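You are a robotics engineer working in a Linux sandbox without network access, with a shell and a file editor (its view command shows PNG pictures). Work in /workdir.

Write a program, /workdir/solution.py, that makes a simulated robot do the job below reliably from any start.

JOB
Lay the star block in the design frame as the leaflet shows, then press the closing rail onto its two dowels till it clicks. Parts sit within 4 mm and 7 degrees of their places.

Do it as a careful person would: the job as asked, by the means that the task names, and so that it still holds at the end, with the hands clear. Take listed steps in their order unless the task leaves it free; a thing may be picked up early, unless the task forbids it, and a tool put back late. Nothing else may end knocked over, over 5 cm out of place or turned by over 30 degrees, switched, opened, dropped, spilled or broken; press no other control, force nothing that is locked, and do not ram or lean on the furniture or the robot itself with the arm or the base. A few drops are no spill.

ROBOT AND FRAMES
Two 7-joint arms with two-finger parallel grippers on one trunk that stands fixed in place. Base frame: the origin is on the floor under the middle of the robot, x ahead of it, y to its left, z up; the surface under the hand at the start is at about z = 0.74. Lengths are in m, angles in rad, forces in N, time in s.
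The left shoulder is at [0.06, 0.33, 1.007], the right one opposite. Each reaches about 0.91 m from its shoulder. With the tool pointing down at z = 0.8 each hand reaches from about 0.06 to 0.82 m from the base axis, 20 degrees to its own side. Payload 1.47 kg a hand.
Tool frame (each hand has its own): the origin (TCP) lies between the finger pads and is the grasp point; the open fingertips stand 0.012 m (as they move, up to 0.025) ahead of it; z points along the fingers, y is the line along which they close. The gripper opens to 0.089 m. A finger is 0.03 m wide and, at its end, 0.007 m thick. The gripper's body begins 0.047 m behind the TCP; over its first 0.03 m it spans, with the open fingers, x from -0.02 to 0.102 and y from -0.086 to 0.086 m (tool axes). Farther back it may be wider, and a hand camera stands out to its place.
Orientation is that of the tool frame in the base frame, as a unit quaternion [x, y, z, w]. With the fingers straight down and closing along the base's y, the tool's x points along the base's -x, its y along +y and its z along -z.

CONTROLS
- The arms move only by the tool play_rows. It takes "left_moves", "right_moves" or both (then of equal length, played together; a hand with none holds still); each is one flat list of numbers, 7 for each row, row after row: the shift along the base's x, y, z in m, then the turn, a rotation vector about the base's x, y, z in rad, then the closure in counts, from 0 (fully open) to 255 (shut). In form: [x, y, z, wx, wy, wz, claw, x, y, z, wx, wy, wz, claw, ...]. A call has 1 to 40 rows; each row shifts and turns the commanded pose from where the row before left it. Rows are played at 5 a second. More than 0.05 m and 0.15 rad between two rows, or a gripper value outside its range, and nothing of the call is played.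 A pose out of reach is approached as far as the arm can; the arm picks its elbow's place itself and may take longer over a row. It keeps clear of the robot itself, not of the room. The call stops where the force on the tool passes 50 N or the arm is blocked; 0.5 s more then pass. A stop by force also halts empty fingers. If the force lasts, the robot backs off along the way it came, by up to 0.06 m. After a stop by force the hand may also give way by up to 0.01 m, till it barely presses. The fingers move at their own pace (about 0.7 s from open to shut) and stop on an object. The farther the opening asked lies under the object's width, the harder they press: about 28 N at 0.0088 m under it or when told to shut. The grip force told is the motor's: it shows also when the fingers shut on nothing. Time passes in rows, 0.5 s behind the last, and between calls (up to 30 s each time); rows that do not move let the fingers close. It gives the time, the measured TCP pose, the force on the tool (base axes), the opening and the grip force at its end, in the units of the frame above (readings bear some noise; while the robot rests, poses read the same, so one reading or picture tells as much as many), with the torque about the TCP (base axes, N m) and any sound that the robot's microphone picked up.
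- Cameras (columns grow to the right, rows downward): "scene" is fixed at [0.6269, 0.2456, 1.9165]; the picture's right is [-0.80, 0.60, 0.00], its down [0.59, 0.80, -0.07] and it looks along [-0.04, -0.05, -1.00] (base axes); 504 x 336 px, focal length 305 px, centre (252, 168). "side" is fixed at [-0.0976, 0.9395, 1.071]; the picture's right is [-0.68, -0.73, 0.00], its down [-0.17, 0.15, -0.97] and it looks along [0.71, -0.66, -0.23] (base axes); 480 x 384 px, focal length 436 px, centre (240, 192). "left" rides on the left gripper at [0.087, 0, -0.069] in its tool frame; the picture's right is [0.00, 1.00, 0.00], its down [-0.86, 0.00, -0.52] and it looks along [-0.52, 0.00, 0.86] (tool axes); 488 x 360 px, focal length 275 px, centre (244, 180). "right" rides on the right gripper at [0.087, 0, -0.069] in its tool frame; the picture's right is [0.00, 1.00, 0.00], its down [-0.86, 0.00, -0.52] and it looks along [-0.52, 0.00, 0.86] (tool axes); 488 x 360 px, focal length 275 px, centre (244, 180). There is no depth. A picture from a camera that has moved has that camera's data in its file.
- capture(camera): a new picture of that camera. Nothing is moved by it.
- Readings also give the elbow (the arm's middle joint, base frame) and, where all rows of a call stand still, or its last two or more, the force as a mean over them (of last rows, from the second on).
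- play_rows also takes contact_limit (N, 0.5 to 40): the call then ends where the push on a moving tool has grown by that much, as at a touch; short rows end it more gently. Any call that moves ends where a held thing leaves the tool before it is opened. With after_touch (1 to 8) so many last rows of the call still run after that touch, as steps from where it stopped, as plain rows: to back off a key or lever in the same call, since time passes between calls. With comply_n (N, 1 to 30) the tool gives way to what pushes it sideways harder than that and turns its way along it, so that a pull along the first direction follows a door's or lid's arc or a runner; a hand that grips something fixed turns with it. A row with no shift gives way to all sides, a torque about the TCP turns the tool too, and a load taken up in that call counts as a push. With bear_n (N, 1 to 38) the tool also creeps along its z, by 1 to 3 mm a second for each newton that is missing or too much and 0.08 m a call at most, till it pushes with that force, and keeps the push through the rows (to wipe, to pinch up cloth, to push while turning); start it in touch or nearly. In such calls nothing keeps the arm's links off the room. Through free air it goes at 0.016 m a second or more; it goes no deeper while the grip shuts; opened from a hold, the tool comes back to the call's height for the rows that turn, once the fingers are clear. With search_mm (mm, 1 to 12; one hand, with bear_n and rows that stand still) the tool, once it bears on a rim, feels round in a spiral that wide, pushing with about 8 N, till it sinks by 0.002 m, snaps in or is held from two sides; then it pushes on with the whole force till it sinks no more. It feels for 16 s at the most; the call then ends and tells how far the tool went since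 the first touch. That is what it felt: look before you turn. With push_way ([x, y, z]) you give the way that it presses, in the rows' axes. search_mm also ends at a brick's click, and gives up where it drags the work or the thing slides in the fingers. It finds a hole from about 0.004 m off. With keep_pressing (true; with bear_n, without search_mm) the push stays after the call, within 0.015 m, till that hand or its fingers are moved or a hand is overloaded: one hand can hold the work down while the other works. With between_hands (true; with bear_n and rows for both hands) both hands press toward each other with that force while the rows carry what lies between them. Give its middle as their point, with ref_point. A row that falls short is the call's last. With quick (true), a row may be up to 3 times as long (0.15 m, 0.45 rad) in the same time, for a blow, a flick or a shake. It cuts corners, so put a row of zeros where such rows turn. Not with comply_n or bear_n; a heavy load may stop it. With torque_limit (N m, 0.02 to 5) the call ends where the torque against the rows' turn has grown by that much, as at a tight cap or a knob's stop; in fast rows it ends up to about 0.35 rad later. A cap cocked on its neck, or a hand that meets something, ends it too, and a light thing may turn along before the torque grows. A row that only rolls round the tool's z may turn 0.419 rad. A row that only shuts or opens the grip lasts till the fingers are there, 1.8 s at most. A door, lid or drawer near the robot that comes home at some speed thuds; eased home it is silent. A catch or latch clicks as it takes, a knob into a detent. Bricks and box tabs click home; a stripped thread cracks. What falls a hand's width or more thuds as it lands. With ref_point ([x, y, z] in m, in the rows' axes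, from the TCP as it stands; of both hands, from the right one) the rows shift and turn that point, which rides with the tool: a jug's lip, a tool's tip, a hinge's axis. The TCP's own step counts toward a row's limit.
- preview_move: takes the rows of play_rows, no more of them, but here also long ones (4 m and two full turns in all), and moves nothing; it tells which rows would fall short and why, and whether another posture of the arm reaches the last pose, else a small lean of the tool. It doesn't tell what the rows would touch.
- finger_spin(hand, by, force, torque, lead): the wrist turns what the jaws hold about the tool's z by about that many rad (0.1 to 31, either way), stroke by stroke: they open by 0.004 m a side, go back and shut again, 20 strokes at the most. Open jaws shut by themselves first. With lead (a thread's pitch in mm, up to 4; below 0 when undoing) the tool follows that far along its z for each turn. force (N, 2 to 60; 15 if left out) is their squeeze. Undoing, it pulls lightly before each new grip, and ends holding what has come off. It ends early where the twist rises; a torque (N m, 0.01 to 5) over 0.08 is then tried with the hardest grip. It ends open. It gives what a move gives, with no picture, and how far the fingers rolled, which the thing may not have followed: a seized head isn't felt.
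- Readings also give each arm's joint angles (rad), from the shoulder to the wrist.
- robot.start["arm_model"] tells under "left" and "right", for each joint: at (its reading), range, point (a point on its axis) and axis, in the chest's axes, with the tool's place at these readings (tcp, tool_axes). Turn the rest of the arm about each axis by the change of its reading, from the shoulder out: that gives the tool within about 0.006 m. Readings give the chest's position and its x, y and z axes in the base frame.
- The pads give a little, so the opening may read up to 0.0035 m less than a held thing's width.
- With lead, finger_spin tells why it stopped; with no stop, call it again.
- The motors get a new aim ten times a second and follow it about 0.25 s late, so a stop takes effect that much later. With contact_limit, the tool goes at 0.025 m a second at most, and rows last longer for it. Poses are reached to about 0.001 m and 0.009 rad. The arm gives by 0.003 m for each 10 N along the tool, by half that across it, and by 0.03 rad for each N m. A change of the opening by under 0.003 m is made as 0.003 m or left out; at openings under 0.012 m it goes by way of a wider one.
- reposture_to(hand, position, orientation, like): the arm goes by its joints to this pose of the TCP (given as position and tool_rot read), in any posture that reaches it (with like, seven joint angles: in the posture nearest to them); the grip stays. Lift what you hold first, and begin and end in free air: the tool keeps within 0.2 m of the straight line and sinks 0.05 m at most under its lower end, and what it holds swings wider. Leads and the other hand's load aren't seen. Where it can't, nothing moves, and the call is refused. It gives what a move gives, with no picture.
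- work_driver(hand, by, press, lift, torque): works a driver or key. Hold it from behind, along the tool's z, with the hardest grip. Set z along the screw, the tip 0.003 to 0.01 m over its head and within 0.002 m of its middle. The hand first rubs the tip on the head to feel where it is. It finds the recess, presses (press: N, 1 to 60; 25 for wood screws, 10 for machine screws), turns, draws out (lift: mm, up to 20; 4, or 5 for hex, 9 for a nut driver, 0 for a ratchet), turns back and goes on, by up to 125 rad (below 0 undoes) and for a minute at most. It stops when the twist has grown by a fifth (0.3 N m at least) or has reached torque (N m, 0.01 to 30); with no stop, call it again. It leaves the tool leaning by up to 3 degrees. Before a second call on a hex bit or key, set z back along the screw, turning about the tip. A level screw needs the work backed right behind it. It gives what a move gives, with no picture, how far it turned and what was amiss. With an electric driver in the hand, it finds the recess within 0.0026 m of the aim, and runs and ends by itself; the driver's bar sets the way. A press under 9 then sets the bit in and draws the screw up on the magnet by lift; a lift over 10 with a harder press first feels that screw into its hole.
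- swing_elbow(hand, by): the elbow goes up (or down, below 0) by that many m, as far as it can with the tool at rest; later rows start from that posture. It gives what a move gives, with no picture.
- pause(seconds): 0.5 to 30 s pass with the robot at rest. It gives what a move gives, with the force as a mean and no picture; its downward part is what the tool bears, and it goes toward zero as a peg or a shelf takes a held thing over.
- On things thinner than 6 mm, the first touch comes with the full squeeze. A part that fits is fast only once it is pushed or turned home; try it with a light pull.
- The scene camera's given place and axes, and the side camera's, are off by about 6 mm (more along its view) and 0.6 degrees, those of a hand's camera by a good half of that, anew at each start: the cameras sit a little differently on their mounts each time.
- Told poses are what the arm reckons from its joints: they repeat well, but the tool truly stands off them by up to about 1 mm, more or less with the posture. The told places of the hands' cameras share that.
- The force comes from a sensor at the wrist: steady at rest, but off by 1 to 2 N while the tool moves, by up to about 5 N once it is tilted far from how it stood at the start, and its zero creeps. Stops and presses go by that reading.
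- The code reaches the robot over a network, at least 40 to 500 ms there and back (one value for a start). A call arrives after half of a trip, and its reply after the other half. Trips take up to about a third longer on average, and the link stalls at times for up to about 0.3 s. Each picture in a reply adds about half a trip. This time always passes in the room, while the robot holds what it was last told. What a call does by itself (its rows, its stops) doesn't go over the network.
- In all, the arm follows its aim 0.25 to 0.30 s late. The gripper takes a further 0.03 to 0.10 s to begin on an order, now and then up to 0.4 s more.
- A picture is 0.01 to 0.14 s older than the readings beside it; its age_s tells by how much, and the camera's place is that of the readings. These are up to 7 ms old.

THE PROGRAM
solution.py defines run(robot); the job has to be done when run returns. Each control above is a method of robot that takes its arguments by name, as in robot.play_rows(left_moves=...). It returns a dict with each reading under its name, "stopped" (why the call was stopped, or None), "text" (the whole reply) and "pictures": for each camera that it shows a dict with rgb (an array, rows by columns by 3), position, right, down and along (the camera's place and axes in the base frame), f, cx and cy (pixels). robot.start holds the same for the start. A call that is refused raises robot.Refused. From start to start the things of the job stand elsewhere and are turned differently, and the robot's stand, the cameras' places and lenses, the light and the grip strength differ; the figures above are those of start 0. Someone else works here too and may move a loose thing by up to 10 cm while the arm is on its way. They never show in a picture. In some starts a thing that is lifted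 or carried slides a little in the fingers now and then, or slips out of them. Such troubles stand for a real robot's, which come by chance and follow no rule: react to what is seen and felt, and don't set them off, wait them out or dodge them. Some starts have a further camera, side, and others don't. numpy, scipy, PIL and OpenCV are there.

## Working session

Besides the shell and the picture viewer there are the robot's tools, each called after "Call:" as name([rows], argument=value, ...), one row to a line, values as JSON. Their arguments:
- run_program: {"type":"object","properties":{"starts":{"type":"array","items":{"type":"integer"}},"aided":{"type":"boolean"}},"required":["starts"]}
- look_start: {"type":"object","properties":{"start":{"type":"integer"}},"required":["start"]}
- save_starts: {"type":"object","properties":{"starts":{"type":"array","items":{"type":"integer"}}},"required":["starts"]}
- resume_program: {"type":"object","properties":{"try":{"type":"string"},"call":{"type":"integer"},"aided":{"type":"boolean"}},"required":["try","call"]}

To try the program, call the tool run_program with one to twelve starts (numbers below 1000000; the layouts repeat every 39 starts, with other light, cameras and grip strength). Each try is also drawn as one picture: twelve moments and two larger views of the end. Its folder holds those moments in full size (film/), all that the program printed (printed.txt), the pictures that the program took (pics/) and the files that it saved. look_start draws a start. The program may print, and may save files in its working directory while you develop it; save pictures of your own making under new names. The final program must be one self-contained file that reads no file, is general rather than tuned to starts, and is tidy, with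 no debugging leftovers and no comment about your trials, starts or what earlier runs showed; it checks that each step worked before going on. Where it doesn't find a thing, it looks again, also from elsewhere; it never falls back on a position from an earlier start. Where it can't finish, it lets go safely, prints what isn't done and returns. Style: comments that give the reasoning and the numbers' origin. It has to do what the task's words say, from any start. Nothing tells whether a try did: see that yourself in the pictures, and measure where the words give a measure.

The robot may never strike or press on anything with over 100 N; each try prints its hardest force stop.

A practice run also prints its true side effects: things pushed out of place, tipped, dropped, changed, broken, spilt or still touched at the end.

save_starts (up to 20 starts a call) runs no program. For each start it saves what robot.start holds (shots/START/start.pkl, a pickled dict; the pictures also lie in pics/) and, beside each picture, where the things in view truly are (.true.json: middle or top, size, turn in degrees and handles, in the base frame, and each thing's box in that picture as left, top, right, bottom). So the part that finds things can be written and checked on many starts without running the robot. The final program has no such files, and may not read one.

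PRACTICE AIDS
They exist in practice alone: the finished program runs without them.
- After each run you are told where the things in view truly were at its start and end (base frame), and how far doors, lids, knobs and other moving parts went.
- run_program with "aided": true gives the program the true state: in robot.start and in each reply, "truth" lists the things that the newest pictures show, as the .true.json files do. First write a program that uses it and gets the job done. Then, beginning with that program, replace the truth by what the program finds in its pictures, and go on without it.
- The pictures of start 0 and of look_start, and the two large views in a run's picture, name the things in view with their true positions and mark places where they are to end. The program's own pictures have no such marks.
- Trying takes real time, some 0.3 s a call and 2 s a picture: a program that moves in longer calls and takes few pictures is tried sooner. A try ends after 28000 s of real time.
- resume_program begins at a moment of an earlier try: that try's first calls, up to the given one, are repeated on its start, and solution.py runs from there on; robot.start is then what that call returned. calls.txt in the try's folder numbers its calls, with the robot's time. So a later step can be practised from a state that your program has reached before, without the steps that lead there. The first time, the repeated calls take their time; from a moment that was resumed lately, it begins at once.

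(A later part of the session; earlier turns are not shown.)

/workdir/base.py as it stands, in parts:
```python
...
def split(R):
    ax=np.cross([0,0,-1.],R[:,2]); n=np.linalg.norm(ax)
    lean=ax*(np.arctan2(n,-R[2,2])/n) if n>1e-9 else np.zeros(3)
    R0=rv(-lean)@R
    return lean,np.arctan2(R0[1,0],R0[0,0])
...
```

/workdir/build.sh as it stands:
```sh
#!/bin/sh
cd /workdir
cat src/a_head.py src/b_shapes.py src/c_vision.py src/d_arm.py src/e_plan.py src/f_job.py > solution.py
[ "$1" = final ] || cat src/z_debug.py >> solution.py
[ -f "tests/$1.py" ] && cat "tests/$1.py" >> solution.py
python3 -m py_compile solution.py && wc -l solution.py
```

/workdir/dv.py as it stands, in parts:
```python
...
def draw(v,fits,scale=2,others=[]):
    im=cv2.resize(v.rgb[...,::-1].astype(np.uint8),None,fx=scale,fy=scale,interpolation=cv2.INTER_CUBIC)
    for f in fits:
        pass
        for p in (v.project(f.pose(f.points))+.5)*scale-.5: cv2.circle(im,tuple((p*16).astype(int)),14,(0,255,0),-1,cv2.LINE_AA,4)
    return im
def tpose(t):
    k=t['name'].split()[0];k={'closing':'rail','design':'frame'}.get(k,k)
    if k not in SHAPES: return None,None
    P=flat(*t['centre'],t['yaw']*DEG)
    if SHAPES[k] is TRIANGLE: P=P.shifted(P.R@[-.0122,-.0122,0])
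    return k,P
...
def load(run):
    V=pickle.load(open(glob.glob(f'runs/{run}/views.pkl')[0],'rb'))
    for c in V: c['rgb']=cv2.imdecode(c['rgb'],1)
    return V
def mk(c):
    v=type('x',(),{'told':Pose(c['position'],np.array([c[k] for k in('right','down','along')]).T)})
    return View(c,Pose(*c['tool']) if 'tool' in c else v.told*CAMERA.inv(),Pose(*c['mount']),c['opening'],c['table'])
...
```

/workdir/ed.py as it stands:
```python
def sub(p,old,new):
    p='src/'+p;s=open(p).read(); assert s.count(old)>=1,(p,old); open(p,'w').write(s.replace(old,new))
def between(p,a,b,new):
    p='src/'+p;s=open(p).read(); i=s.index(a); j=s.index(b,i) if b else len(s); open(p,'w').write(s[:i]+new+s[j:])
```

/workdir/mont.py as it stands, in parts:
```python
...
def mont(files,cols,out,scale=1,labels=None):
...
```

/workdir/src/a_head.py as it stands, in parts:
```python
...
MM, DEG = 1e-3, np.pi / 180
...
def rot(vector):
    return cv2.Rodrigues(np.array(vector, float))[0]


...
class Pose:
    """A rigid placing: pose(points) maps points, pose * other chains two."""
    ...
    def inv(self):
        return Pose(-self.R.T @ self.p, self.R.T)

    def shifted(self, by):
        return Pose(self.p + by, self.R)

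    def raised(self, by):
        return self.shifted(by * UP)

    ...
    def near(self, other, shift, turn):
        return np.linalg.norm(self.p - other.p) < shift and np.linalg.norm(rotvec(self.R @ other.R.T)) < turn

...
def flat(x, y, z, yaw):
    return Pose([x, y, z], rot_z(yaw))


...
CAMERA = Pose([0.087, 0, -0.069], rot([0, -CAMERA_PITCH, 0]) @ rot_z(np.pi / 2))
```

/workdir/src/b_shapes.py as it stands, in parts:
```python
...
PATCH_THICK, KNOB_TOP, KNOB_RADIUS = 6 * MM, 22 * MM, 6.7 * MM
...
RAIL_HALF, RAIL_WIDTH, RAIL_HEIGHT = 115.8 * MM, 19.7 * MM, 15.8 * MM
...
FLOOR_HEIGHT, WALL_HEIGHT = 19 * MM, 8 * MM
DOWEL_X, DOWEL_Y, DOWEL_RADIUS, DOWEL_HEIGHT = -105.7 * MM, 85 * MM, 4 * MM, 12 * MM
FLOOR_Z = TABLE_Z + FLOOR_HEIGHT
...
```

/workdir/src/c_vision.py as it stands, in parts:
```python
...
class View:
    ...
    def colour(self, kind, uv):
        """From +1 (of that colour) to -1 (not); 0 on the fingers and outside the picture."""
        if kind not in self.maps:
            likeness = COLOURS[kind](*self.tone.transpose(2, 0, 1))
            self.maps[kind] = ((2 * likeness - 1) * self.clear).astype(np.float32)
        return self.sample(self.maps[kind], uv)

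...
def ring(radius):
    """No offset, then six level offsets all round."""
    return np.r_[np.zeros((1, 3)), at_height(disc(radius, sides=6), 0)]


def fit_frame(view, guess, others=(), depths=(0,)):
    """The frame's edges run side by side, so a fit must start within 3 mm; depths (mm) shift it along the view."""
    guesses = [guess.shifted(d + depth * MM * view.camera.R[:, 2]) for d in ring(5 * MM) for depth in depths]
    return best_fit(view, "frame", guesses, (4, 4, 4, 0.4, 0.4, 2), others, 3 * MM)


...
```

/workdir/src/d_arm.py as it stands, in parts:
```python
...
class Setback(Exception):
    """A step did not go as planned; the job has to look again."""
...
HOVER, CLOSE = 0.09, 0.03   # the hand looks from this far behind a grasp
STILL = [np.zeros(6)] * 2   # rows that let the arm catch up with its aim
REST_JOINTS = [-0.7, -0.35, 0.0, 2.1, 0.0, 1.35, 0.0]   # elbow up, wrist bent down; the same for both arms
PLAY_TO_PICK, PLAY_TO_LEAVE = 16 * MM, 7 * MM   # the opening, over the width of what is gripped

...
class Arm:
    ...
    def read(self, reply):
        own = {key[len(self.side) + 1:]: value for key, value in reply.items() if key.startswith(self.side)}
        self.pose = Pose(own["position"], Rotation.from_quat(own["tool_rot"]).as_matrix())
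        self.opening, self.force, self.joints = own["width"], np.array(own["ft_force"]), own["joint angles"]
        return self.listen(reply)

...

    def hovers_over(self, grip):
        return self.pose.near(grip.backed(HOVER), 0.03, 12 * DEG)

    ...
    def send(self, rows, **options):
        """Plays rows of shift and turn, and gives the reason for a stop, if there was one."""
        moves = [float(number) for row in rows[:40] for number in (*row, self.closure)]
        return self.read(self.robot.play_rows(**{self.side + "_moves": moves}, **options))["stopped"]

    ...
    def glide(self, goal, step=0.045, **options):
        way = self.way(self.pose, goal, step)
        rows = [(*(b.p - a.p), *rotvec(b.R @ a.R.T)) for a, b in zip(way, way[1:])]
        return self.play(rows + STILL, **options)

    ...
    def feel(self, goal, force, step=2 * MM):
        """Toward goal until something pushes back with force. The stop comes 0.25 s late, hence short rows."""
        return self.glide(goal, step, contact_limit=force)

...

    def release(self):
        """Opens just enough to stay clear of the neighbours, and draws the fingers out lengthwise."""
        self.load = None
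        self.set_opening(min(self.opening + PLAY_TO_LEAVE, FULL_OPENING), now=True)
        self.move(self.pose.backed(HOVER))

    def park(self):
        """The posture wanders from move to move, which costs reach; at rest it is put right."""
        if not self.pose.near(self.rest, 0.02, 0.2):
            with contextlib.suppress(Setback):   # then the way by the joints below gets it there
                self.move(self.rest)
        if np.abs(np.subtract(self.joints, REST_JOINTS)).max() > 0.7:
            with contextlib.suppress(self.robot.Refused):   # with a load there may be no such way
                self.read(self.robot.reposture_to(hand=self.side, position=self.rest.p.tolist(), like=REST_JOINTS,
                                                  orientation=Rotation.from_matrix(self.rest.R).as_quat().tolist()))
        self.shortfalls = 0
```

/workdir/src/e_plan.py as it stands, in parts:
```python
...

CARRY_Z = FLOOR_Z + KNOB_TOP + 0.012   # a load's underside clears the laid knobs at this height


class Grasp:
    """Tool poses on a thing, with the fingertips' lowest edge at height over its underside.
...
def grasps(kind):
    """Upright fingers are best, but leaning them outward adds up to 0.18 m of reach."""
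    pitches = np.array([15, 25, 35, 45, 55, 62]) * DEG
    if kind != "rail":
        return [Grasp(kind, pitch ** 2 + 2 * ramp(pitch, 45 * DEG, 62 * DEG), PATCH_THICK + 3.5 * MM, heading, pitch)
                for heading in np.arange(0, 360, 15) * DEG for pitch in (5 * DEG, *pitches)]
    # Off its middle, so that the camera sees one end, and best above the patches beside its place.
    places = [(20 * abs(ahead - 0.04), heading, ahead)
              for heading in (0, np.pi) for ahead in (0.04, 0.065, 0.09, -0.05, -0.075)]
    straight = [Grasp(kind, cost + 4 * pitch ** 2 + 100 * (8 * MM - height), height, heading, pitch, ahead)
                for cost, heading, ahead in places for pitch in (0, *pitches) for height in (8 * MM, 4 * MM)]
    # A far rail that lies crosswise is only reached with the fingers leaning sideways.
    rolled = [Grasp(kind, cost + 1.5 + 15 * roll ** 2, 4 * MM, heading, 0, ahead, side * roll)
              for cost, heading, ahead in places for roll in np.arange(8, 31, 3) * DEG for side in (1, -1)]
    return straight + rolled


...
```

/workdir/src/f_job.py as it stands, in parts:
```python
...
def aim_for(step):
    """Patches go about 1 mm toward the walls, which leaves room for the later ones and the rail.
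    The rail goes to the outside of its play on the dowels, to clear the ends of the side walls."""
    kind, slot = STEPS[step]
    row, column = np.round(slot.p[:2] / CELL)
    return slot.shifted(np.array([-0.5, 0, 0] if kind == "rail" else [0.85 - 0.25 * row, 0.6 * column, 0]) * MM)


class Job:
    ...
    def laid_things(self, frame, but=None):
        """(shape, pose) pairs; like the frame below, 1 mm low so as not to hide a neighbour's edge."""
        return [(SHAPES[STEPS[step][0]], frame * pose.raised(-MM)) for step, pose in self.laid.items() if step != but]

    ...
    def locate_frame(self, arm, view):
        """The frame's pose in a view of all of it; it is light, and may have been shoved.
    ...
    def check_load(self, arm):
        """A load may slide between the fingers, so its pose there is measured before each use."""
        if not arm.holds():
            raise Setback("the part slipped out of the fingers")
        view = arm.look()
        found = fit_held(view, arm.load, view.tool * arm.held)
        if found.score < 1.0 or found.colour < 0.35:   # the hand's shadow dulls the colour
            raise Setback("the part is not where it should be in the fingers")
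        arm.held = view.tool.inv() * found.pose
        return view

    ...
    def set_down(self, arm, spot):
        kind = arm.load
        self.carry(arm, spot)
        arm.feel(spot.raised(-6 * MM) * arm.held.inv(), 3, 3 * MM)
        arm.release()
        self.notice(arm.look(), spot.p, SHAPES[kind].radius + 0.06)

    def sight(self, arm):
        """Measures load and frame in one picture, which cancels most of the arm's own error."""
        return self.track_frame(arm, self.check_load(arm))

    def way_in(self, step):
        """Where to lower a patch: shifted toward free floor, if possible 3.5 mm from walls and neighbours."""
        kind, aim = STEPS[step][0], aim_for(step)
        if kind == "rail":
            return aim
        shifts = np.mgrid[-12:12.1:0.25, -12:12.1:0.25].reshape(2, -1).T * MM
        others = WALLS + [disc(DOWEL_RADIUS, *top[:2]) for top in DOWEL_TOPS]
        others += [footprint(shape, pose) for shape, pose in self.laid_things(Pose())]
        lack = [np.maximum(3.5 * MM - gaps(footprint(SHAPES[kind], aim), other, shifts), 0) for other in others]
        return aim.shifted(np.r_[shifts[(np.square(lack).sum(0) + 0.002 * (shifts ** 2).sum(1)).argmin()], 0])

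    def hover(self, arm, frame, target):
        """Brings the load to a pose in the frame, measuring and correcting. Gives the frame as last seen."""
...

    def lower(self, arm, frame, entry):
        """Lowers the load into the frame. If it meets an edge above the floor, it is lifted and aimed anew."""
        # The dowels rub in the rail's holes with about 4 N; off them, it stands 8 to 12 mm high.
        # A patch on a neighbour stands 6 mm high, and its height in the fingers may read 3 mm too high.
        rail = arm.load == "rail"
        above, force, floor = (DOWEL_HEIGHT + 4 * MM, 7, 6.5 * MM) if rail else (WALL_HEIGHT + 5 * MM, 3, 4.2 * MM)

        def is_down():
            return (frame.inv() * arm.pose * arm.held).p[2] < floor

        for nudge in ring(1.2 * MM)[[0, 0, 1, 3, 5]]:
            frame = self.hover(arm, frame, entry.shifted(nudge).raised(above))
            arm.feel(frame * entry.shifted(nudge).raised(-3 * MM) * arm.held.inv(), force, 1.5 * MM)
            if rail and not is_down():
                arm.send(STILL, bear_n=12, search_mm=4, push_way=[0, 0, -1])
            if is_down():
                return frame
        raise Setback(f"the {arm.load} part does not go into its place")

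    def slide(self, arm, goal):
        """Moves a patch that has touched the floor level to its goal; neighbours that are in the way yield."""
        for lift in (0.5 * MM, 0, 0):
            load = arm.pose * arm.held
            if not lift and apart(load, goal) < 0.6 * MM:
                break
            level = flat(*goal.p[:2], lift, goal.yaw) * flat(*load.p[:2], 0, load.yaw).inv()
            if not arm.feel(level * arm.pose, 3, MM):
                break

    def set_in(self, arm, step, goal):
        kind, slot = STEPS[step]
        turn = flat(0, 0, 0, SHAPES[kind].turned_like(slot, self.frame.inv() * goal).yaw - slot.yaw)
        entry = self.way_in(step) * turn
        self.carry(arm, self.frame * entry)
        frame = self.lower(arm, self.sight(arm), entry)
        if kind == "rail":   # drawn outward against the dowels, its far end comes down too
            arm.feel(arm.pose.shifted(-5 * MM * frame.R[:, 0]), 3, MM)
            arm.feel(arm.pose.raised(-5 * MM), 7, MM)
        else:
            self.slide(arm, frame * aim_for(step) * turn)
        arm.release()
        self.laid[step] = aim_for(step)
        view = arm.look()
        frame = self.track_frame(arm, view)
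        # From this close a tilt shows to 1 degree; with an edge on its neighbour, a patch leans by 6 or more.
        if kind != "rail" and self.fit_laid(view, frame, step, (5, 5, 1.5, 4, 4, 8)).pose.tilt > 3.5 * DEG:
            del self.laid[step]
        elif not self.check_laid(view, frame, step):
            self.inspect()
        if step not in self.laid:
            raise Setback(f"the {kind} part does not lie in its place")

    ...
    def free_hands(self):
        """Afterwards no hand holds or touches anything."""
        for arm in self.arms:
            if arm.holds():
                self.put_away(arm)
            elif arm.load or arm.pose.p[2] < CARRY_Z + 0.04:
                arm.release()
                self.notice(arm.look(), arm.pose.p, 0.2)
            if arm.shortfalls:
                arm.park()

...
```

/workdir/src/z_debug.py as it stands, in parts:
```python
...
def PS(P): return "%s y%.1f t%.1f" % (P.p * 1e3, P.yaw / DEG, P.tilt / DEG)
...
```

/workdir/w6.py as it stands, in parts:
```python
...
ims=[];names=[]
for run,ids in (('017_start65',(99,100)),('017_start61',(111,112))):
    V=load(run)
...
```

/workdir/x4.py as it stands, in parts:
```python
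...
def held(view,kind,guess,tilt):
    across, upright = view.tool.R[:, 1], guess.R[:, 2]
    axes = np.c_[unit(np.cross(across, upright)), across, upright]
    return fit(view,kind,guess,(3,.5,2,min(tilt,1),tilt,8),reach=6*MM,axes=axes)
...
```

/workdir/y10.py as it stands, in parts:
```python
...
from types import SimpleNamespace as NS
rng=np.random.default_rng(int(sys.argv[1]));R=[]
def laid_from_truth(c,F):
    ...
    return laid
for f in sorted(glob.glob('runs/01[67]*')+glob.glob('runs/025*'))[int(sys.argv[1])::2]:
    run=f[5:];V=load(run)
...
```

```bash
cd /workdir && cat > y11.py <<'EOF'
exec(open('y10.py').read().split("for f in sorted")[0].replace('int(sys.argv[1])','0'))
ims=[]
for run,i in (('016_start58',20),('017_start66',100),('016_start45',101),('017_start65',118)):
    V=load(run);c=V[i];v=mk(c);P=[tpose(t)[1] for t in c['truth'] if 'frame' in t['name']][0]
    F=flat(*P.p[:2],FLOOR_Z,P.yaw+np.pi/2);j=Job.__new__(Job);j.laid=laid_from_truth(c,F)
    ref=fit_frame(v,F,j.laid_things(F));j.frame=F;r=j.locate_frame(NS(load=None,bias=np.zeros(3)),v)
    print(run,PS(F),'|',ref,'|',PS(r));ims.append(draw(v,[ref],2))
mont(ims,2,'v/a.png',1,['']*4)
EOF
python3 y11.py; grep -h "fit frame\|MOUNT" runs/017_start66/log.txt | cut -c1-80 | (head -3; tail -4)
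```

```text
016_start58 [550.  57. 759.] y1.0 t0.0 | frame [547.1  55.5 748.6] y1.4 t0.4 sup 0.73 out 0.00 col 0.00 mark 0.00 share 1.00 n 399 | [550.   55.8 753.6] y0.8 t2.3
017_start66 [584. 240. 759.] y1.0 t0.0 | frame [581.6 239.1 759.9] y1.2 t0.2 sup 0.84 out 0.00 col 0.00 mark 0.00 share 0.01 n 183 | [583.6 239.5 759.9] y1.2 t0.3
016_start45 [581.  32. 759.] y-5.0 t0.0 | frame [579.9  31.3 760. ] y-5.4 t0.1 sup 0.79 out 0.00 col 0.00 mark 0.00 share 0.00 n 171 | [581.6  31.3 760. ] y-5.3 t0.3
017_start65 [592. 100. 759.] y2.0 t0.0 | frame [591.3 100.1 759.4] y1.9 t0.2 sup 0.68 out 0.00 col 0.00 mark 0.00 share 0.00 n 163 | [593.2 100.2 759.5] y2.0 t0.1
  64.9 MOUNT [-2.4 -0.9 -3.9] [-0.3 -0.   0. ] [583.2 240.  758.9] y1.2 t0.0 wor
  64.9 MOUNT [-2.4 -1.  -4. ] [-0.3 -0.   0. ] [583.2 240.  758.9] y1.3 t0.0 wor
  88.5 MOUNT [-1.  -1.3  4.7] [0.1 0.2 0. ] [583.1 239.  759.3] y1.3 t0.0 worst 
```

View /workdir/v/a.png

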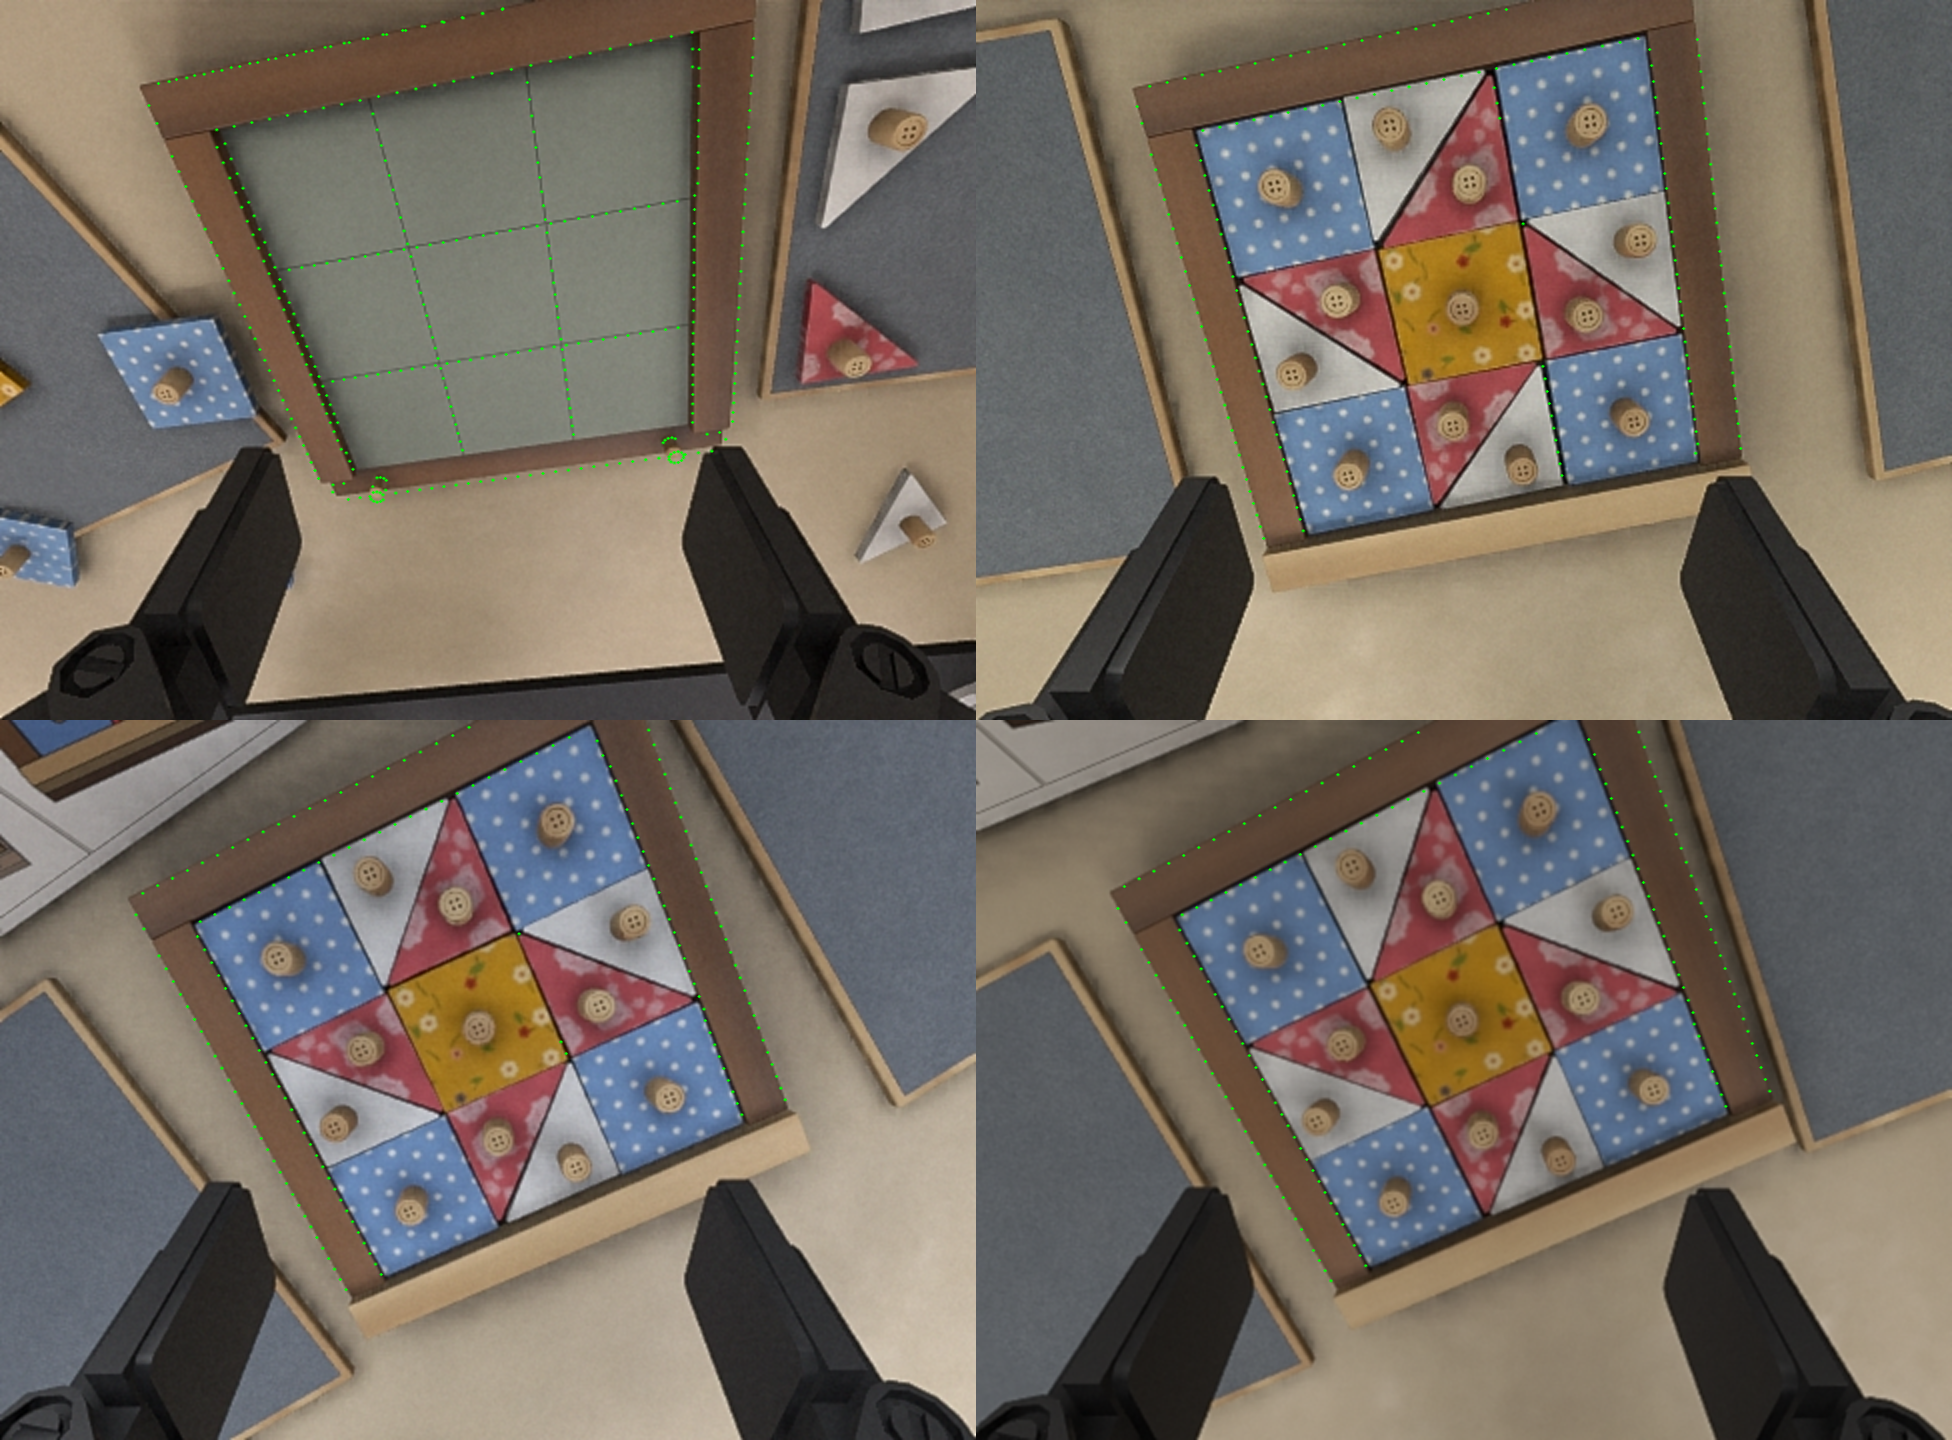

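```bash
cd /workdir && grep -h "fit_held rail" runs/01[5-9]*/log.txt runs/02[0-5]*/log.txt | sed 's/.*mark \([0-9.]*\).*/\1/' | sort -n | uniq -c | head -20; grep "fit_held rail" runs/01[5-9]*/log.txt runs/02[0-5]*/log.txt | grep "mark 0.[0-5]" | cut -c1-150 | head -40
```

```text
     13 0.00
      1 0.60
      7 0.80
      1 0.83
      1 0.94
      1 0.96
      1 0.97
      3 0.98
      1 0.99
    180 1.00
runs/017_start66/log.txt: 514.9      fit_held rail [803.6 499.  792.5] y177.1 t0.1 sup 0.82 out 1.00 col 0.99 mark 0.00 share 0.66 n 26
runs/017_start66/log.txt: 520.8      fit_held rail [477.8 237.9 793.6] y91.8 t0.5 sup 0.95 out 1.00 col 1.00 mark 0.00 share 0.67 n 25
runs/017_start66/log.txt: 522.6      fit_held rail [477.6 236.8 774.2] y90.9 t0.7 sup 0.95 out 1.00 col 1.00 mark 0.00 share 0.67 n 25
runs/025_start77/log.txt: 488.0      fit_held rail [891.  392.3 790.8] y166.1 t2.5 sup 0.77 out 1.00 col 1.00 mark 0.00 share 0.72 n 27
runs/025_start77/log.txt: 492.4      fit_held rail [552.2 111.6 793.3] y97.7 t1.7 sup 0.96 out 0.79 col 1.00 mark 0.00 share 0.72 n 29
runs/025_start77/log.txt: 493.8      fit_held rail [551.4 112.  776.1] y97.8 t0.6 sup 0.97 out 0.62 col 1.00 mark 0.00 share 0.72 n 29
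runs/025_start77/log.txt: 515.2      fit_held rail [552.3 111.8 777.5] y97.6 t0.1 sup 0.95 out 0.62 col 1.00 mark 0.00 share 0.70 n 29
runs/025_start77/log.txt: 537.0      fit_held rail [553.1 111.5 777.4] y97.7 t0.3 sup 0.86 out 0.66 col 1.00 mark 0.00 share 0.68 n 29
runs/025_start77/log.txt: 538.3      fit_held rail [553.1 112.4 776.9] y97.7 t0.2 sup 0.93 out 0.69 col 1.00 mark 0.00 share 0.67 n 26
runs/025_start77/log.txt: 560.1      fit_held rail [551.2 113.6 777.8] y97.5 t0.9 sup 0.84 out 0.54 col 1.00 mark 0.00 share 0.65 n 24
runs/025_start77/log.txt: 582.1      fit_held rail [552.  110.4 778.6] y98.1 t1.9 sup 0.70 out 0.54 col 1.00 mark 0.00 share 0.63 n 24
runs/025_start77/log.txt: 583.4      fit_held rail [551.1 110.3 778. ] y97.9 t1.0 sup 0.92 out 0.57 col 1.00 mark 0.00 share 0.61 n 23
runs/025_start77/log.txt: 584.7      fit_held rail [551.  111.1 776.4] y97.8 t0.8 sup 0.96 out 0.50 col 1.00 mark 0.00 share 0.60 n 22
```

```bash
cd /workdir && cat > e1.py <<'EOF'
from ed import *
sub('e_plan.py', """CARRY_Z = FLOOR_Z + KNOB_TOP + 0.012   # a load's underside clears the laid knobs at this height


""", "")
sub('d_arm.py', """PLAY_TO_PICK, PLAY_TO_LEAVE =""", """CARRY_Z = FLOOR_Z + KNOB_TOP + 0.012   # a load's underside clears the laid knobs at this height
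PLAY_TO_PICK, PLAY_TO_LEAVE =""")
sub('e_plan.py', """    # Off its middle, so that the camera sees one end, and best above the patches beside its place.
""", """    # So far off its middle that the camera sees one end, and best above the patches beside its place.
""")
sub('e_plan.py', "(0.04, 0.065, 0.09, -0.05, -0.075)", "(0.04, 0.065, 0.09, -0.078)")
sub('d_arm.py', """    def hovers_over(self, grip):""", """    def is_low(self):
        return self.pose.p[2] < CARRY_Z + 0.04

    def hovers_over(self, grip):""")
sub('d_arm.py', """        if not self.pose.near(self.rest, 0.02, 0.2):
            with""", """        if self.is_low():
            self.glide(self.pose.raised(HOVER))
        if not self.pose.near(self.rest, 0.02, 0.2):
            with""")
sub('f_job.py', "elif arm.load or arm.pose.p[2] < CARRY_Z + 0.04:", "elif arm.load or arm.is_low() and not arm.shortfalls:")
sub('f_job.py', """        if found.score < 1.0 or found.colour < 0.35:   # the hand's shadow dulls the colour
""", """        # The hand's shadow dulls the colour. Only its end tells how far the rail has slid.
        if found.score < 1.0 or found.colour < 0.35 or arm.load == "rail" and found.mark < 0.35:
""")
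sub('f_job.py', """        arm.feel(spot.raised(-6 * MM) * arm.held.inv(), 3, 3 * MM)
""", """        if arm.feel(spot.raised(0.015) * arm.held.inv(), 3, 3 * MM):
            arm.feel(spot.raised(-6 * MM) * arm.held.inv(), 3, 1.5 * MM)
""")
between('f_job.py', "    def lower(self, arm, frame, entry):", "    def slide(", '''    def lower(self, arm, frame, entry, above, force):
        """Lowers the load from a height until it touches. Gives the frame as last seen."""
        frame = self.hover(arm, frame, entry.raised(above))
        arm.feel(frame * entry.raised(-3 * MM) * arm.held.inv(), force, 1.5 * MM)
        return frame

    def lower_patch(self, arm, entry, goal):
        """If the patch meets an edge above the floor, it is lifted and aimed anew."""
        frame = self.sight(arm)
        for nudge in ring(1.2 * MM)[[0, 0, 1, 3, 5]]:
            frame = self.lower(arm, frame, entry.shifted(nudge), WALL_HEIGHT + 5 * MM, 3)
            # On a neighbour it stands 6 mm high, and its height in the fingers may read 3 mm too high.
            if arm.height_over(frame) < 4.2 * MM:
                return self.slide(arm, frame * goal)
        raise Setback(f"the {arm.load} part does not go into its place")

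    def lower_rail(self, arm, entry):
        """The dowels rub in the rail's holes with about 4 N; over 1 mm off them, it stands 8 to 12 mm high.
        There is one search only, since that may drag the frame or push the rail up between the fingers."""
        frame, down = self.lower(arm, self.sight(arm), entry, DOWEL_HEIGHT + 4 * MM, 7), 6.5 * MM
        if arm.height_over(frame) > down:
            arm.send(STILL, bear_n=12, search_mm=4, push_way=[0, 0, -1])
        if arm.height_over(frame) > down:
            raise Setback("the rail does not go onto its dowels")
        # Drawn outward against the dowels, it clears the side walls' ends, and its far end comes down too.
        arm.feel(arm.pose.shifted(-5 * MM * frame.R[:, 0]), 3, MM)
        arm.feel(arm.pose.raised(-5 * MM), 7, MM)

''')
between('f_job.py', "        frame = self.lower(arm, self.sight(arm), entry)\n", "        arm.release()\n        self.laid[step] = aim_for", '''        if kind == "rail":
            self.lower_rail(arm, entry)
        else:
            self.lower_patch(arm, entry, aim_for(step) * turn)
''')
sub('d_arm.py', """    def release(self):""", """    def height_over(self, floor):
        \"\"\"Of the load's underside.\"\"\"
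        return (floor.inv() * self.pose * self.held).p[2]

    def release(self):""")
EOF
python3 e1.py; ./build.sh; sed -n '/def set_in/,/def turn_over/p' src/f_job.py; cat > y12.py <<'EOF'
exec(open('dv.py').read())
for g in grasps('rail'):
    C=(g.hold*CAMERA).inv();q=C(np.array([[s*RAIL_HALF,0,RAIL_HEIGHT] for s in(1,-1)]));y=q[:,1]/q[:,2]
    if np.abs(y).min()>.5: print(g.hold.p*1e3,round(g.hold.tilt/DEG),y)
EOF
python3 y12.py | sort | uniq -c
```

```text
1660 solution.py
    def set_in(self, arm, step, goal):
        kind, slot = STEPS[step]
        turn = flat(0, 0, 0, SHAPES[kind].turned_like(slot, self.frame.inv() * goal).yaw - slot.yaw)
        entry = self.way_in(step) * turn
        self.carry(arm, self.frame * entry)
        if kind == "rail":
            self.lower_rail(arm, entry)
        else:
            self.lower_patch(arm, entry, aim_for(step) * turn)
        arm.release()
        self.laid[step] = aim_for(step)
        view = arm.look()
        frame = self.track_frame(arm, view)
        # From this close a tilt shows to 1 degree; with an edge on its neighbour, a patch leans by 6 or more.
        if kind != "rail" and self.fit_laid(view, frame, step, (5, 5, 1.5, 4, 4, 8)).pose.tilt > 3.5 * DEG:
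            del self.laid[step]
        elif not self.check_laid(view, frame, step):
            self.inspect()
        if step not in self.laid:
            raise Setback(f"the {kind} part does not lie in its place")

    def turn_over(self, giver, roll):
      1 [-80.124   0.     32.03 ] 15 [-2.351  0.531]
      1 [-80.124   0.     36.03 ] 15 [-2.236  0.508]
      1 [-81.768   0.     32.997] 25 [-1.589  0.569]
      1 [-81.768   0.     36.997] 25 [-1.532  0.549]
      1 [-83.738   0.     33.082] 35 [-1.177  0.606]
      1 [-83.738   0.     37.082] 35 [-1.141  0.589]
      1 [-87.192   0.     32.284] 45 [-0.912  0.625]
      1 [-87.192   0.     36.284] 45 [-0.886  0.613]
      1 [-91.596   0.     30.627] 55 [-0.717  0.623]
      1 [-91.596   0.     34.627] 55 [-0.696  0.617]
      1 [-94.44    0.     28.981] 62 [-0.602  0.614]
      1 [-94.44    0.     32.981] 62 [-0.584  0.614]
      1 [80.124 -0.    32.03 ] 15 [ 0.531 -2.351]
      1 [80.124 -0.    36.03 ] 15 [ 0.508 -2.236]
      1 [81.768 -0.    32.997] 25 [ 0.569 -1.589]
      1 [81.768 -0.    36.997] 25 [ 0.549 -1.532]
      1 [83.738 -0.    33.082] 35 [ 0.606 -1.177]
      1 [83.738 -0.    37.082] 35 [ 0.589 -1.141]
      1 [87.192 -0.    32.284] 45 [ 0.625 -0.912]
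      1 [87.192 -0.    36.284] 45 [ 0.613 -0.886]
      1 [91.596 -0.    30.627] 55 [ 0.623 -0.717]
      1 [91.596 -0.    34.627] 55 [ 0.617 -0.696]
      1 [94.44  -0.    28.981] 62 [ 0.614 -0.602]
      1 [94.44  -0.    32.981] 62 [ 0.614 -0.584]
```

```bash
cd /workdir && sed -i 's/(0.04, 0.065, 0.09, -0.078)/(0.04, 0.065, 0.09, -0.09)/' src/e_plan.py && python3 y12.py | sort | uniq -c | head -12; python3 - <<'EOF'
import pickle,glob
fs=[]
for s in range(39):
    d=pickle.load(open(f'/workdir/shots/{s}/start.pkl','rb'));fs+=[d['pictures'][k]['f'] for k in('left','right')]
print(min(fs),max(fs))
EOF
cat tests/resume.py; grep -n "capture" runs/025_start77/calls.txt | awk '$2>460 && $2<485'; grep -n "capture" runs/025_start90/calls.txt | awk '$2>560 && $2<630';  grep -n "capture" runs/025_start83/calls.txt | awk '$2>455 && $2<500'
```

```text
      1 [-95.738   0.     33.082] 35 [-1.258  0.502]
      1 [-99.192   0.     32.284] 45 [-0.964  0.509]
      1 [-99.192   0.     36.284] 45 [-0.938  0.501]
      1 [95.738 -0.    33.082] 35 [ 0.502 -1.258]
      1 [99.192 -0.    32.284] 45 [ 0.509 -0.964]
      1 [99.192 -0.    36.284] 45 [ 0.501 -0.938]
275.2 275.2

def _run(robot):
    job = Job(robot); left, right = job.arms; t = robot.start["t"]
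    if t < 420:    # 67: stuck with a load
        job.frame, job.leaflet = flat(.5576, .2178, .7587, -1.2 * DEG), flat(.772, .2109, .74, -4.4 * DEG)
        left.closure, left.load, left.shortfalls = 255, "red", 1
        left.held = Pose([-0.021, -0.0005, 0.0338], rot([2.4683, 1.0282, 0.9973]))
        left.mount = Pose([.0015, .0005, -.001]); print(left.joints)
        job.set_down(left, flat(.7802, -.0669, .7416, -29.9 * DEG)); print(left.joints); job.let_go(); print(left.joints)
        return
    if t < 500:    # 65: hanging rail
        job.frame, job.leaflet = flat(.5904, .1003, .7593, 1.5 * DEG), flat(.7555, .1358, .74, -4.6 * DEG)
        job.laid = {s: aim_for(s) for s in range(14)}
        job.close_rail(); job.let_go(); return
    job.frame, job.leaflet = flat(.6045, .1028, .7595, 2.6 * DEG), flat(.7586, .0966, .74, -3.4 * DEG)
    job.laid = {s: aim_for(s) for s in range(13)}
    left.mount, right.mount = Pose([.0051, .0002, -.0045], rot(np.array([-.2, .2, 0]) * DEG)), Pose([0, -.0029, -.0004], rot(np.array([.2, .1, 0]) * DEG))
    left.bias, right.bias = np.array([-.0011, -.0009, -.0003]), np.zeros(3)
    for _ in range(5):
        try: job.work(); print("done"); break
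        except job.troubles as why: print(why)
    job.let_go()
289:289 465.7 s capture
291:291 467.7 s capture
294:294 470.7 s capture
296:296 474.0 s capture
298:298 479.9 s capture
300:300 481.9 s capture
286:286 564.9 s capture
288:288 570.5 s capture
290:290 573.0 s capture
294:294 579.8 s capture
296:296 584.0 s capture
298:298 586.0 s capture
305:305 608.4 s capture
307:307 612.5 s capture
309:309 616.7 s capture
311:311 623.3 s capture
313:313 629.0 s capture
271:271 461.8 s capture
273:273 470.0 s capture
275:275 472.7 s capture
280:280 481.3 s capture
285:285 494.3 s capture
```

```bash
cd /workdir && cat > mkres.py <<'EOF'
# mkres.py run:time:nlaid ... -> tests/resume.py
import sys,re,pickle,numpy as np
S={}
for a in sys.argv[1:]:
    run,t,n=a.split(':');L=open(f'runs/{run}/log.txt').read().splitlines()
    arr=lambda s:[np.array(x.split(),float) for x in re.findall(r'\[([^\]]*)\]',s)]
    M=[l for l in L if 'MOUNT' in l];r,l=M[1],M[3];sv=[x for x in L if 'SURVEY' in x][0]
    yaw=lambda s:[float(y) for y in re.findall(r' y(-?[\d.]+)',s)]
    S[float(t)]=dict(frame=[*arr(r)[2]/1e3,np.radians(yaw(r)[0])],leaflet=[*arr(sv)[1]/1e3,np.radians(yaw(sv)[1])],
      mounts=[[*arr(x)[0]/1e3,*np.radians(arr(x)[1])] for x in(l,r)],bias=list((arr(l)[2]-arr(r)[2])/1e3),n=int(n))
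S={k:{a:np.array(b).round(5).tolist() for a,b in v.items()} for k,v in S.items()}
open('tests/resume.py','w').write('''

_S = %r
_init0 = Job.__init__
def _init1(job, robot):
    _init0(job, robot); s = _S[min(_S, key=lambda t: abs(t - robot.start["t"]))]
    job.frame, job.leaflet = flat(*s["frame"]), flat(*s["leaflet"])
    job.laid = {k: aim_for(k) for k in range(s["n"])}
    for arm, m, b in zip(job.arms, s["mounts"], (s["bias"], [0, 0, 0])): arm.mount, arm.bias = Pose(m[:3], rot(m[3:])), np.array(b)
Job.__init__ = _init1
'''%S)
EOF
python3 mkres.py 025_start77:474:13 025_start90:608:14 025_start83:494:13 && ./build.sh resume && cat tests/resume.py | cut -c1-300
```

```text
1670 solution.py


_S = {474.0: {'frame': [0.658, 0.1269, 0.7592, 0.13614], 'leaflet': [0.8814, 0.103, 0.74, -0.01745], 'mounts': [[-0.0028, -0.0007, -0.0053, 0.00175, 0.00175, -0.0], [0.0028, -0.0033, -0.0033, 0.00349, -0.0, -0.00349]], 'bias': [-0.001, -0.0004, 0.0001], 'n': 13}, 608.0: {'frame': [0.6527, 0.0566, 0.
_init0 = Job.__init__
def _init1(job, robot):
    _init0(job, robot); s = _S[min(_S, key=lambda t: abs(t - robot.start["t"]))]
    job.frame, job.leaflet = flat(*s["frame"]), flat(*s["leaflet"])
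    job.laid = {k: aim_for(k) for k in range(s["n"])}
    for arm, m, b in zip(job.arms, s["mounts"], (s["bias"], [0, 0, 0])): arm.mount, arm.bias = Pose(m[:3], rot(m[3:])), np.array(b)
Job.__init__ = _init1
```

Call:
resume_program(try="025_start77", call=296, aided=true)

```text
start 77: the program ran to its end; ended at 626 s after 66 calls; force stops 0; side effects: none; picture: runs/027_start77/film.png
truly, at the start (base frame, m): design frame middle [0.658, 0.127, 0.755], turned -82.0 degrees; yellow square patch middle [0.65, 0.439, 0.759], turned -95.0 degrees; blue square patch middle [0.405, 0.52, 0.751], turned -158.0 degrees; red triangle patch middle [0.595, -0.087, 0.759], turned -95.0 degrees; white triangle patch middle [0.585, -0.169, 0.759], turned -100.0 degrees; blue square patch middle [0.535, 0.403, 0.759], turned 37.0 degrees; red triangle patch middle [0.667, -0.182, 0.759], turned -4.0 degrees; white triangle patch middle [0.522, -0.3, 0.758], turned 145.0 degrees; blue square patch middle [0.724, 0.511, 0.759], turned -103.0 degrees; red triangle patch middle [0.657, -0.261, 0.759], turned -99.0 degrees; white triangle patch middle [0.68, -0.097, 0.759], turned 171.0 degrees; blue square patch middle [0.639, 0.356, 0.759], turned -100.0 degrees; red triangle patch middle [0.815, -0.297, 0.751], turned -59.0 degrees; white triangle patch middle [0.759, -0.107, 0.759], turned -94.0 degrees; closing rail middle [0.826, 0.429, 0.754], turned -13.0 degrees; star block triangle parts board middle [0.668, -0.18, 0.744], turned -97.0 degrees
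truly, at the end (base frame, m): design frame middle [0.658, 0.127, 0.755], turned -82.0 degrees; yellow square patch middle [0.66, 0.127, 0.771], turned -82.0 degrees; blue square patch middle [0.587, 0.181, 0.771], turned -172.0 degrees; red triangle patch middle [0.72, 0.135, 0.771], turned 8.0 degrees; white triangle patch middle [0.648, 0.192, 0.771], turned -82.0 degrees; blue square patch middle [0.711, 0.199, 0.771], turned 8.0 degrees; red triangle patch middle [0.65, 0.189, 0.771], turned 99.0 degrees; white triangle patch middle [0.669, 0.062, 0.771], turned 98.0 degrees; blue square patch middle [0.73, 0.073, 0.77], turned -172.0 degrees; red triangle patch middle [0.666, 0.064, 0.771], turned -82.0 degrees; white triangle patch middle [0.721, 0.138, 0.771], turned -172.0 degrees; blue square patch middle [0.605, 0.056, 0.771], turned -172.0 degrees; red triangle patch middle [0.597, 0.12, 0.771], turned -172.0 degrees; white triangle patch middle [0.595, 0.117, 0.771], turned 8.0 degrees; closing rail middle [0.553, 0.112, 0.767], turned -82.0 degrees
Looking again: no rail part is to be seen within reach.
Done: the star block is laid and the rail has clicked home.
t 625.6 views 22
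```

Call:
resume_program(try="025_start90", call=305, aided=true)

```text
start 90: the program ran to its end; ended at 702 s after 30 calls; force stops 0; side effects: none; picture: runs/028_start90/film.png
truly, at the start (base frame, m): design frame middle [0.652, 0.058, 0.755], turned -87.0 degrees; yellow square patch middle [0.652, 0.346, 0.759], turned -87.0 degrees; blue square patch middle [0.395, 0.435, 0.751], turned -37.0 degrees; red triangle patch middle [0.563, -0.153, 0.759], turned -82.0 degrees; white triangle patch middle [0.453, -0.058, 0.752], turned -144.0 degrees; blue square patch middle [0.452, 0.135, 0.751], turned -57.0 degrees; red triangle patch middle [0.655, -0.23, 0.759], turned 9.0 degrees; white triangle patch middle [0.383, -0.348, 0.752], turned 148.0 degrees; blue square patch middle [0.517, 0.423, 0.759], turned -93.0 degrees; red triangle patch middle [0.663, -0.31, 0.759], turned -86.0 degrees; white triangle patch middle [0.648, -0.144, 0.759], turned -176.0 degrees; blue square patch middle [0.652, 0.263, 0.759], turned -92.0 degrees; red triangle patch middle [0.906, -0.221, 0.752], turned 141.0 degrees; white triangle patch middle [0.358, -0.185, 0.752], turned 83.0 degrees; closing rail middle [0.713, 0.436, 0.756], turned -164.0 degrees; star block square parts board middle [0.652, 0.346, 0.744], turned -90.0 degrees
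truly, at the end (base frame, m): design frame middle [0.643, 0.055, 0.755], turned -88.0 degrees; yellow square patch middle [0.644, 0.056, 0.77], turned -87.0 degrees; blue square patch middle [0.583, -0.011, 0.77], turned 2.0 degrees; red triangle patch middle [0.706, 0.056, 0.771], turned 2.0 degrees; white triangle patch middle [0.639, 0.119, 0.771], turned -87.0 degrees; blue square patch middle [0.709, -0.006, 0.771], turned -88.0 degrees; red triangle patch middle [0.642, 0.117, 0.771], turned 92.0 degrees; white triangle patch middle [0.58, 0.05, 0.771], turned 3.0 degrees; blue square patch middle [0.578, 0.116, 0.771], turned -88.0 degrees; red triangle patch middle [0.646, -0.007, 0.771], turned -87.0 degrees; white triangle patch middle [0.648, -0.01, 0.771], turned 92.0 degrees; blue square patch middle [0.704, 0.121, 0.77], turned -88.0 degrees; red triangle patch middle [0.583, 0.054, 0.771], turned -177.0 degrees; white triangle patch middle [0.708, 0.06, 0.771], turned -178.0 degrees; closing rail middle [0.537, 0.051, 0.767], turned 92.0 degrees; doll quilt middle [0.641, -0.482, 0.759], its own corners [[0.617, -0.524, 0.741], [0.552, -0.471, 0.741], [0.773, -0.482, 0.741], [0.725, -0.597, 0.741]], 26% lying open
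Done: the star block is laid and the rail has clicked home.
t 702.3 views 7
```

Call:
resume_program(try="025_start83", call=285, aided=true)

```text
start 83: the program ran to its end; ended at 682 s after 72 calls; force stops 0; side effects: none; picture: runs/029_start83/film.png
truly, at the start (base frame, m): design frame middle [0.626, 0.055, 0.755], turned -93.0 degrees; yellow square patch middle [0.636, 0.355, 0.759], turned -87.0 degrees; blue square patch middle [0.521, 0.439, 0.759], turned 137.0 degrees; red triangle patch middle [0.562, -0.14, 0.759], turned -86.0 degrees; white triangle patch middle [0.565, -0.223, 0.759], turned -91.0 degrees; blue square patch middle [0.458, 0.238, 0.751], turned 152.0 degrees; red triangle patch middle [0.648, -0.223, 0.759], turned 5.0 degrees; white triangle patch middle [0.53, -0.324, 0.759], turned -129.0 degrees; blue square patch middle [0.544, 0.542, 0.751], turned -71.0 degrees; red triangle patch middle [0.431, -0.1, 0.752], turned -89.0 degrees; white triangle patch middle [0.648, -0.137, 0.759], turned 180.0 degrees; blue square patch middle [0.562, 0.243, 0.759], turned -29.0 degrees; red triangle patch middle [0.744, -0.269, 0.759], turned 74.0 degrees; white triangle patch middle [0.728, -0.135, 0.759], turned -85.0 degrees; closing rail middle [0.791, 0.328, 0.748], turned 84.0 degrees; star block triangle parts board middle [0.649, -0.221, 0.744], turned -88.0 degrees
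truly, at the end (base frame, m): design frame middle [0.625, 0.054, 0.755], turned -93.0 degrees; yellow square patch middle [0.626, 0.054, 0.771], turned -93.0 degrees; blue square patch middle [0.692, 0.115, 0.771], turned 87.0 degrees; red triangle patch middle [0.622, -0.009, 0.771], turned -93.0 degrees; white triangle patch middle [0.627, 0.119, 0.771], turned -93.0 degrees; blue square patch middle [0.566, 0.122, 0.77], turned 177.0 degrees; red triangle patch middle [0.565, 0.058, 0.771], turned 177.0 degrees; white triangle patch middle [0.624, -0.011, 0.771], turned 87.0 degrees; blue square patch middle [0.686, -0.013, 0.771], turned -93.0 degrees; red triangle patch middle [0.688, 0.049, 0.771], turned -3.0 degrees; white triangle patch middle [0.689, 0.052, 0.771], turned 177.0 degrees; blue square patch middle [0.561, -0.007, 0.77], turned -93.0 degrees; red triangle patch middle [0.63, 0.116, 0.771], turned 88.0 degrees; white triangle patch middle [0.561, 0.055, 0.771], turned -3.0 degrees; closing rail middle [0.52, 0.06, 0.767], turned -93.0 degrees; doll quilt middle [0.641, -0.482, 0.759], its own corners [[0.617, -0.524, 0.741], [0.552, -0.471, 0.741], [0.773, -0.482, 0.741], [0.725, -0.597, 0.741]], 26% lying open
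Looking again: the design frame is not where it was.
Done: the star block is laid and the rail has clicked home.
t 681.5 views 25
```

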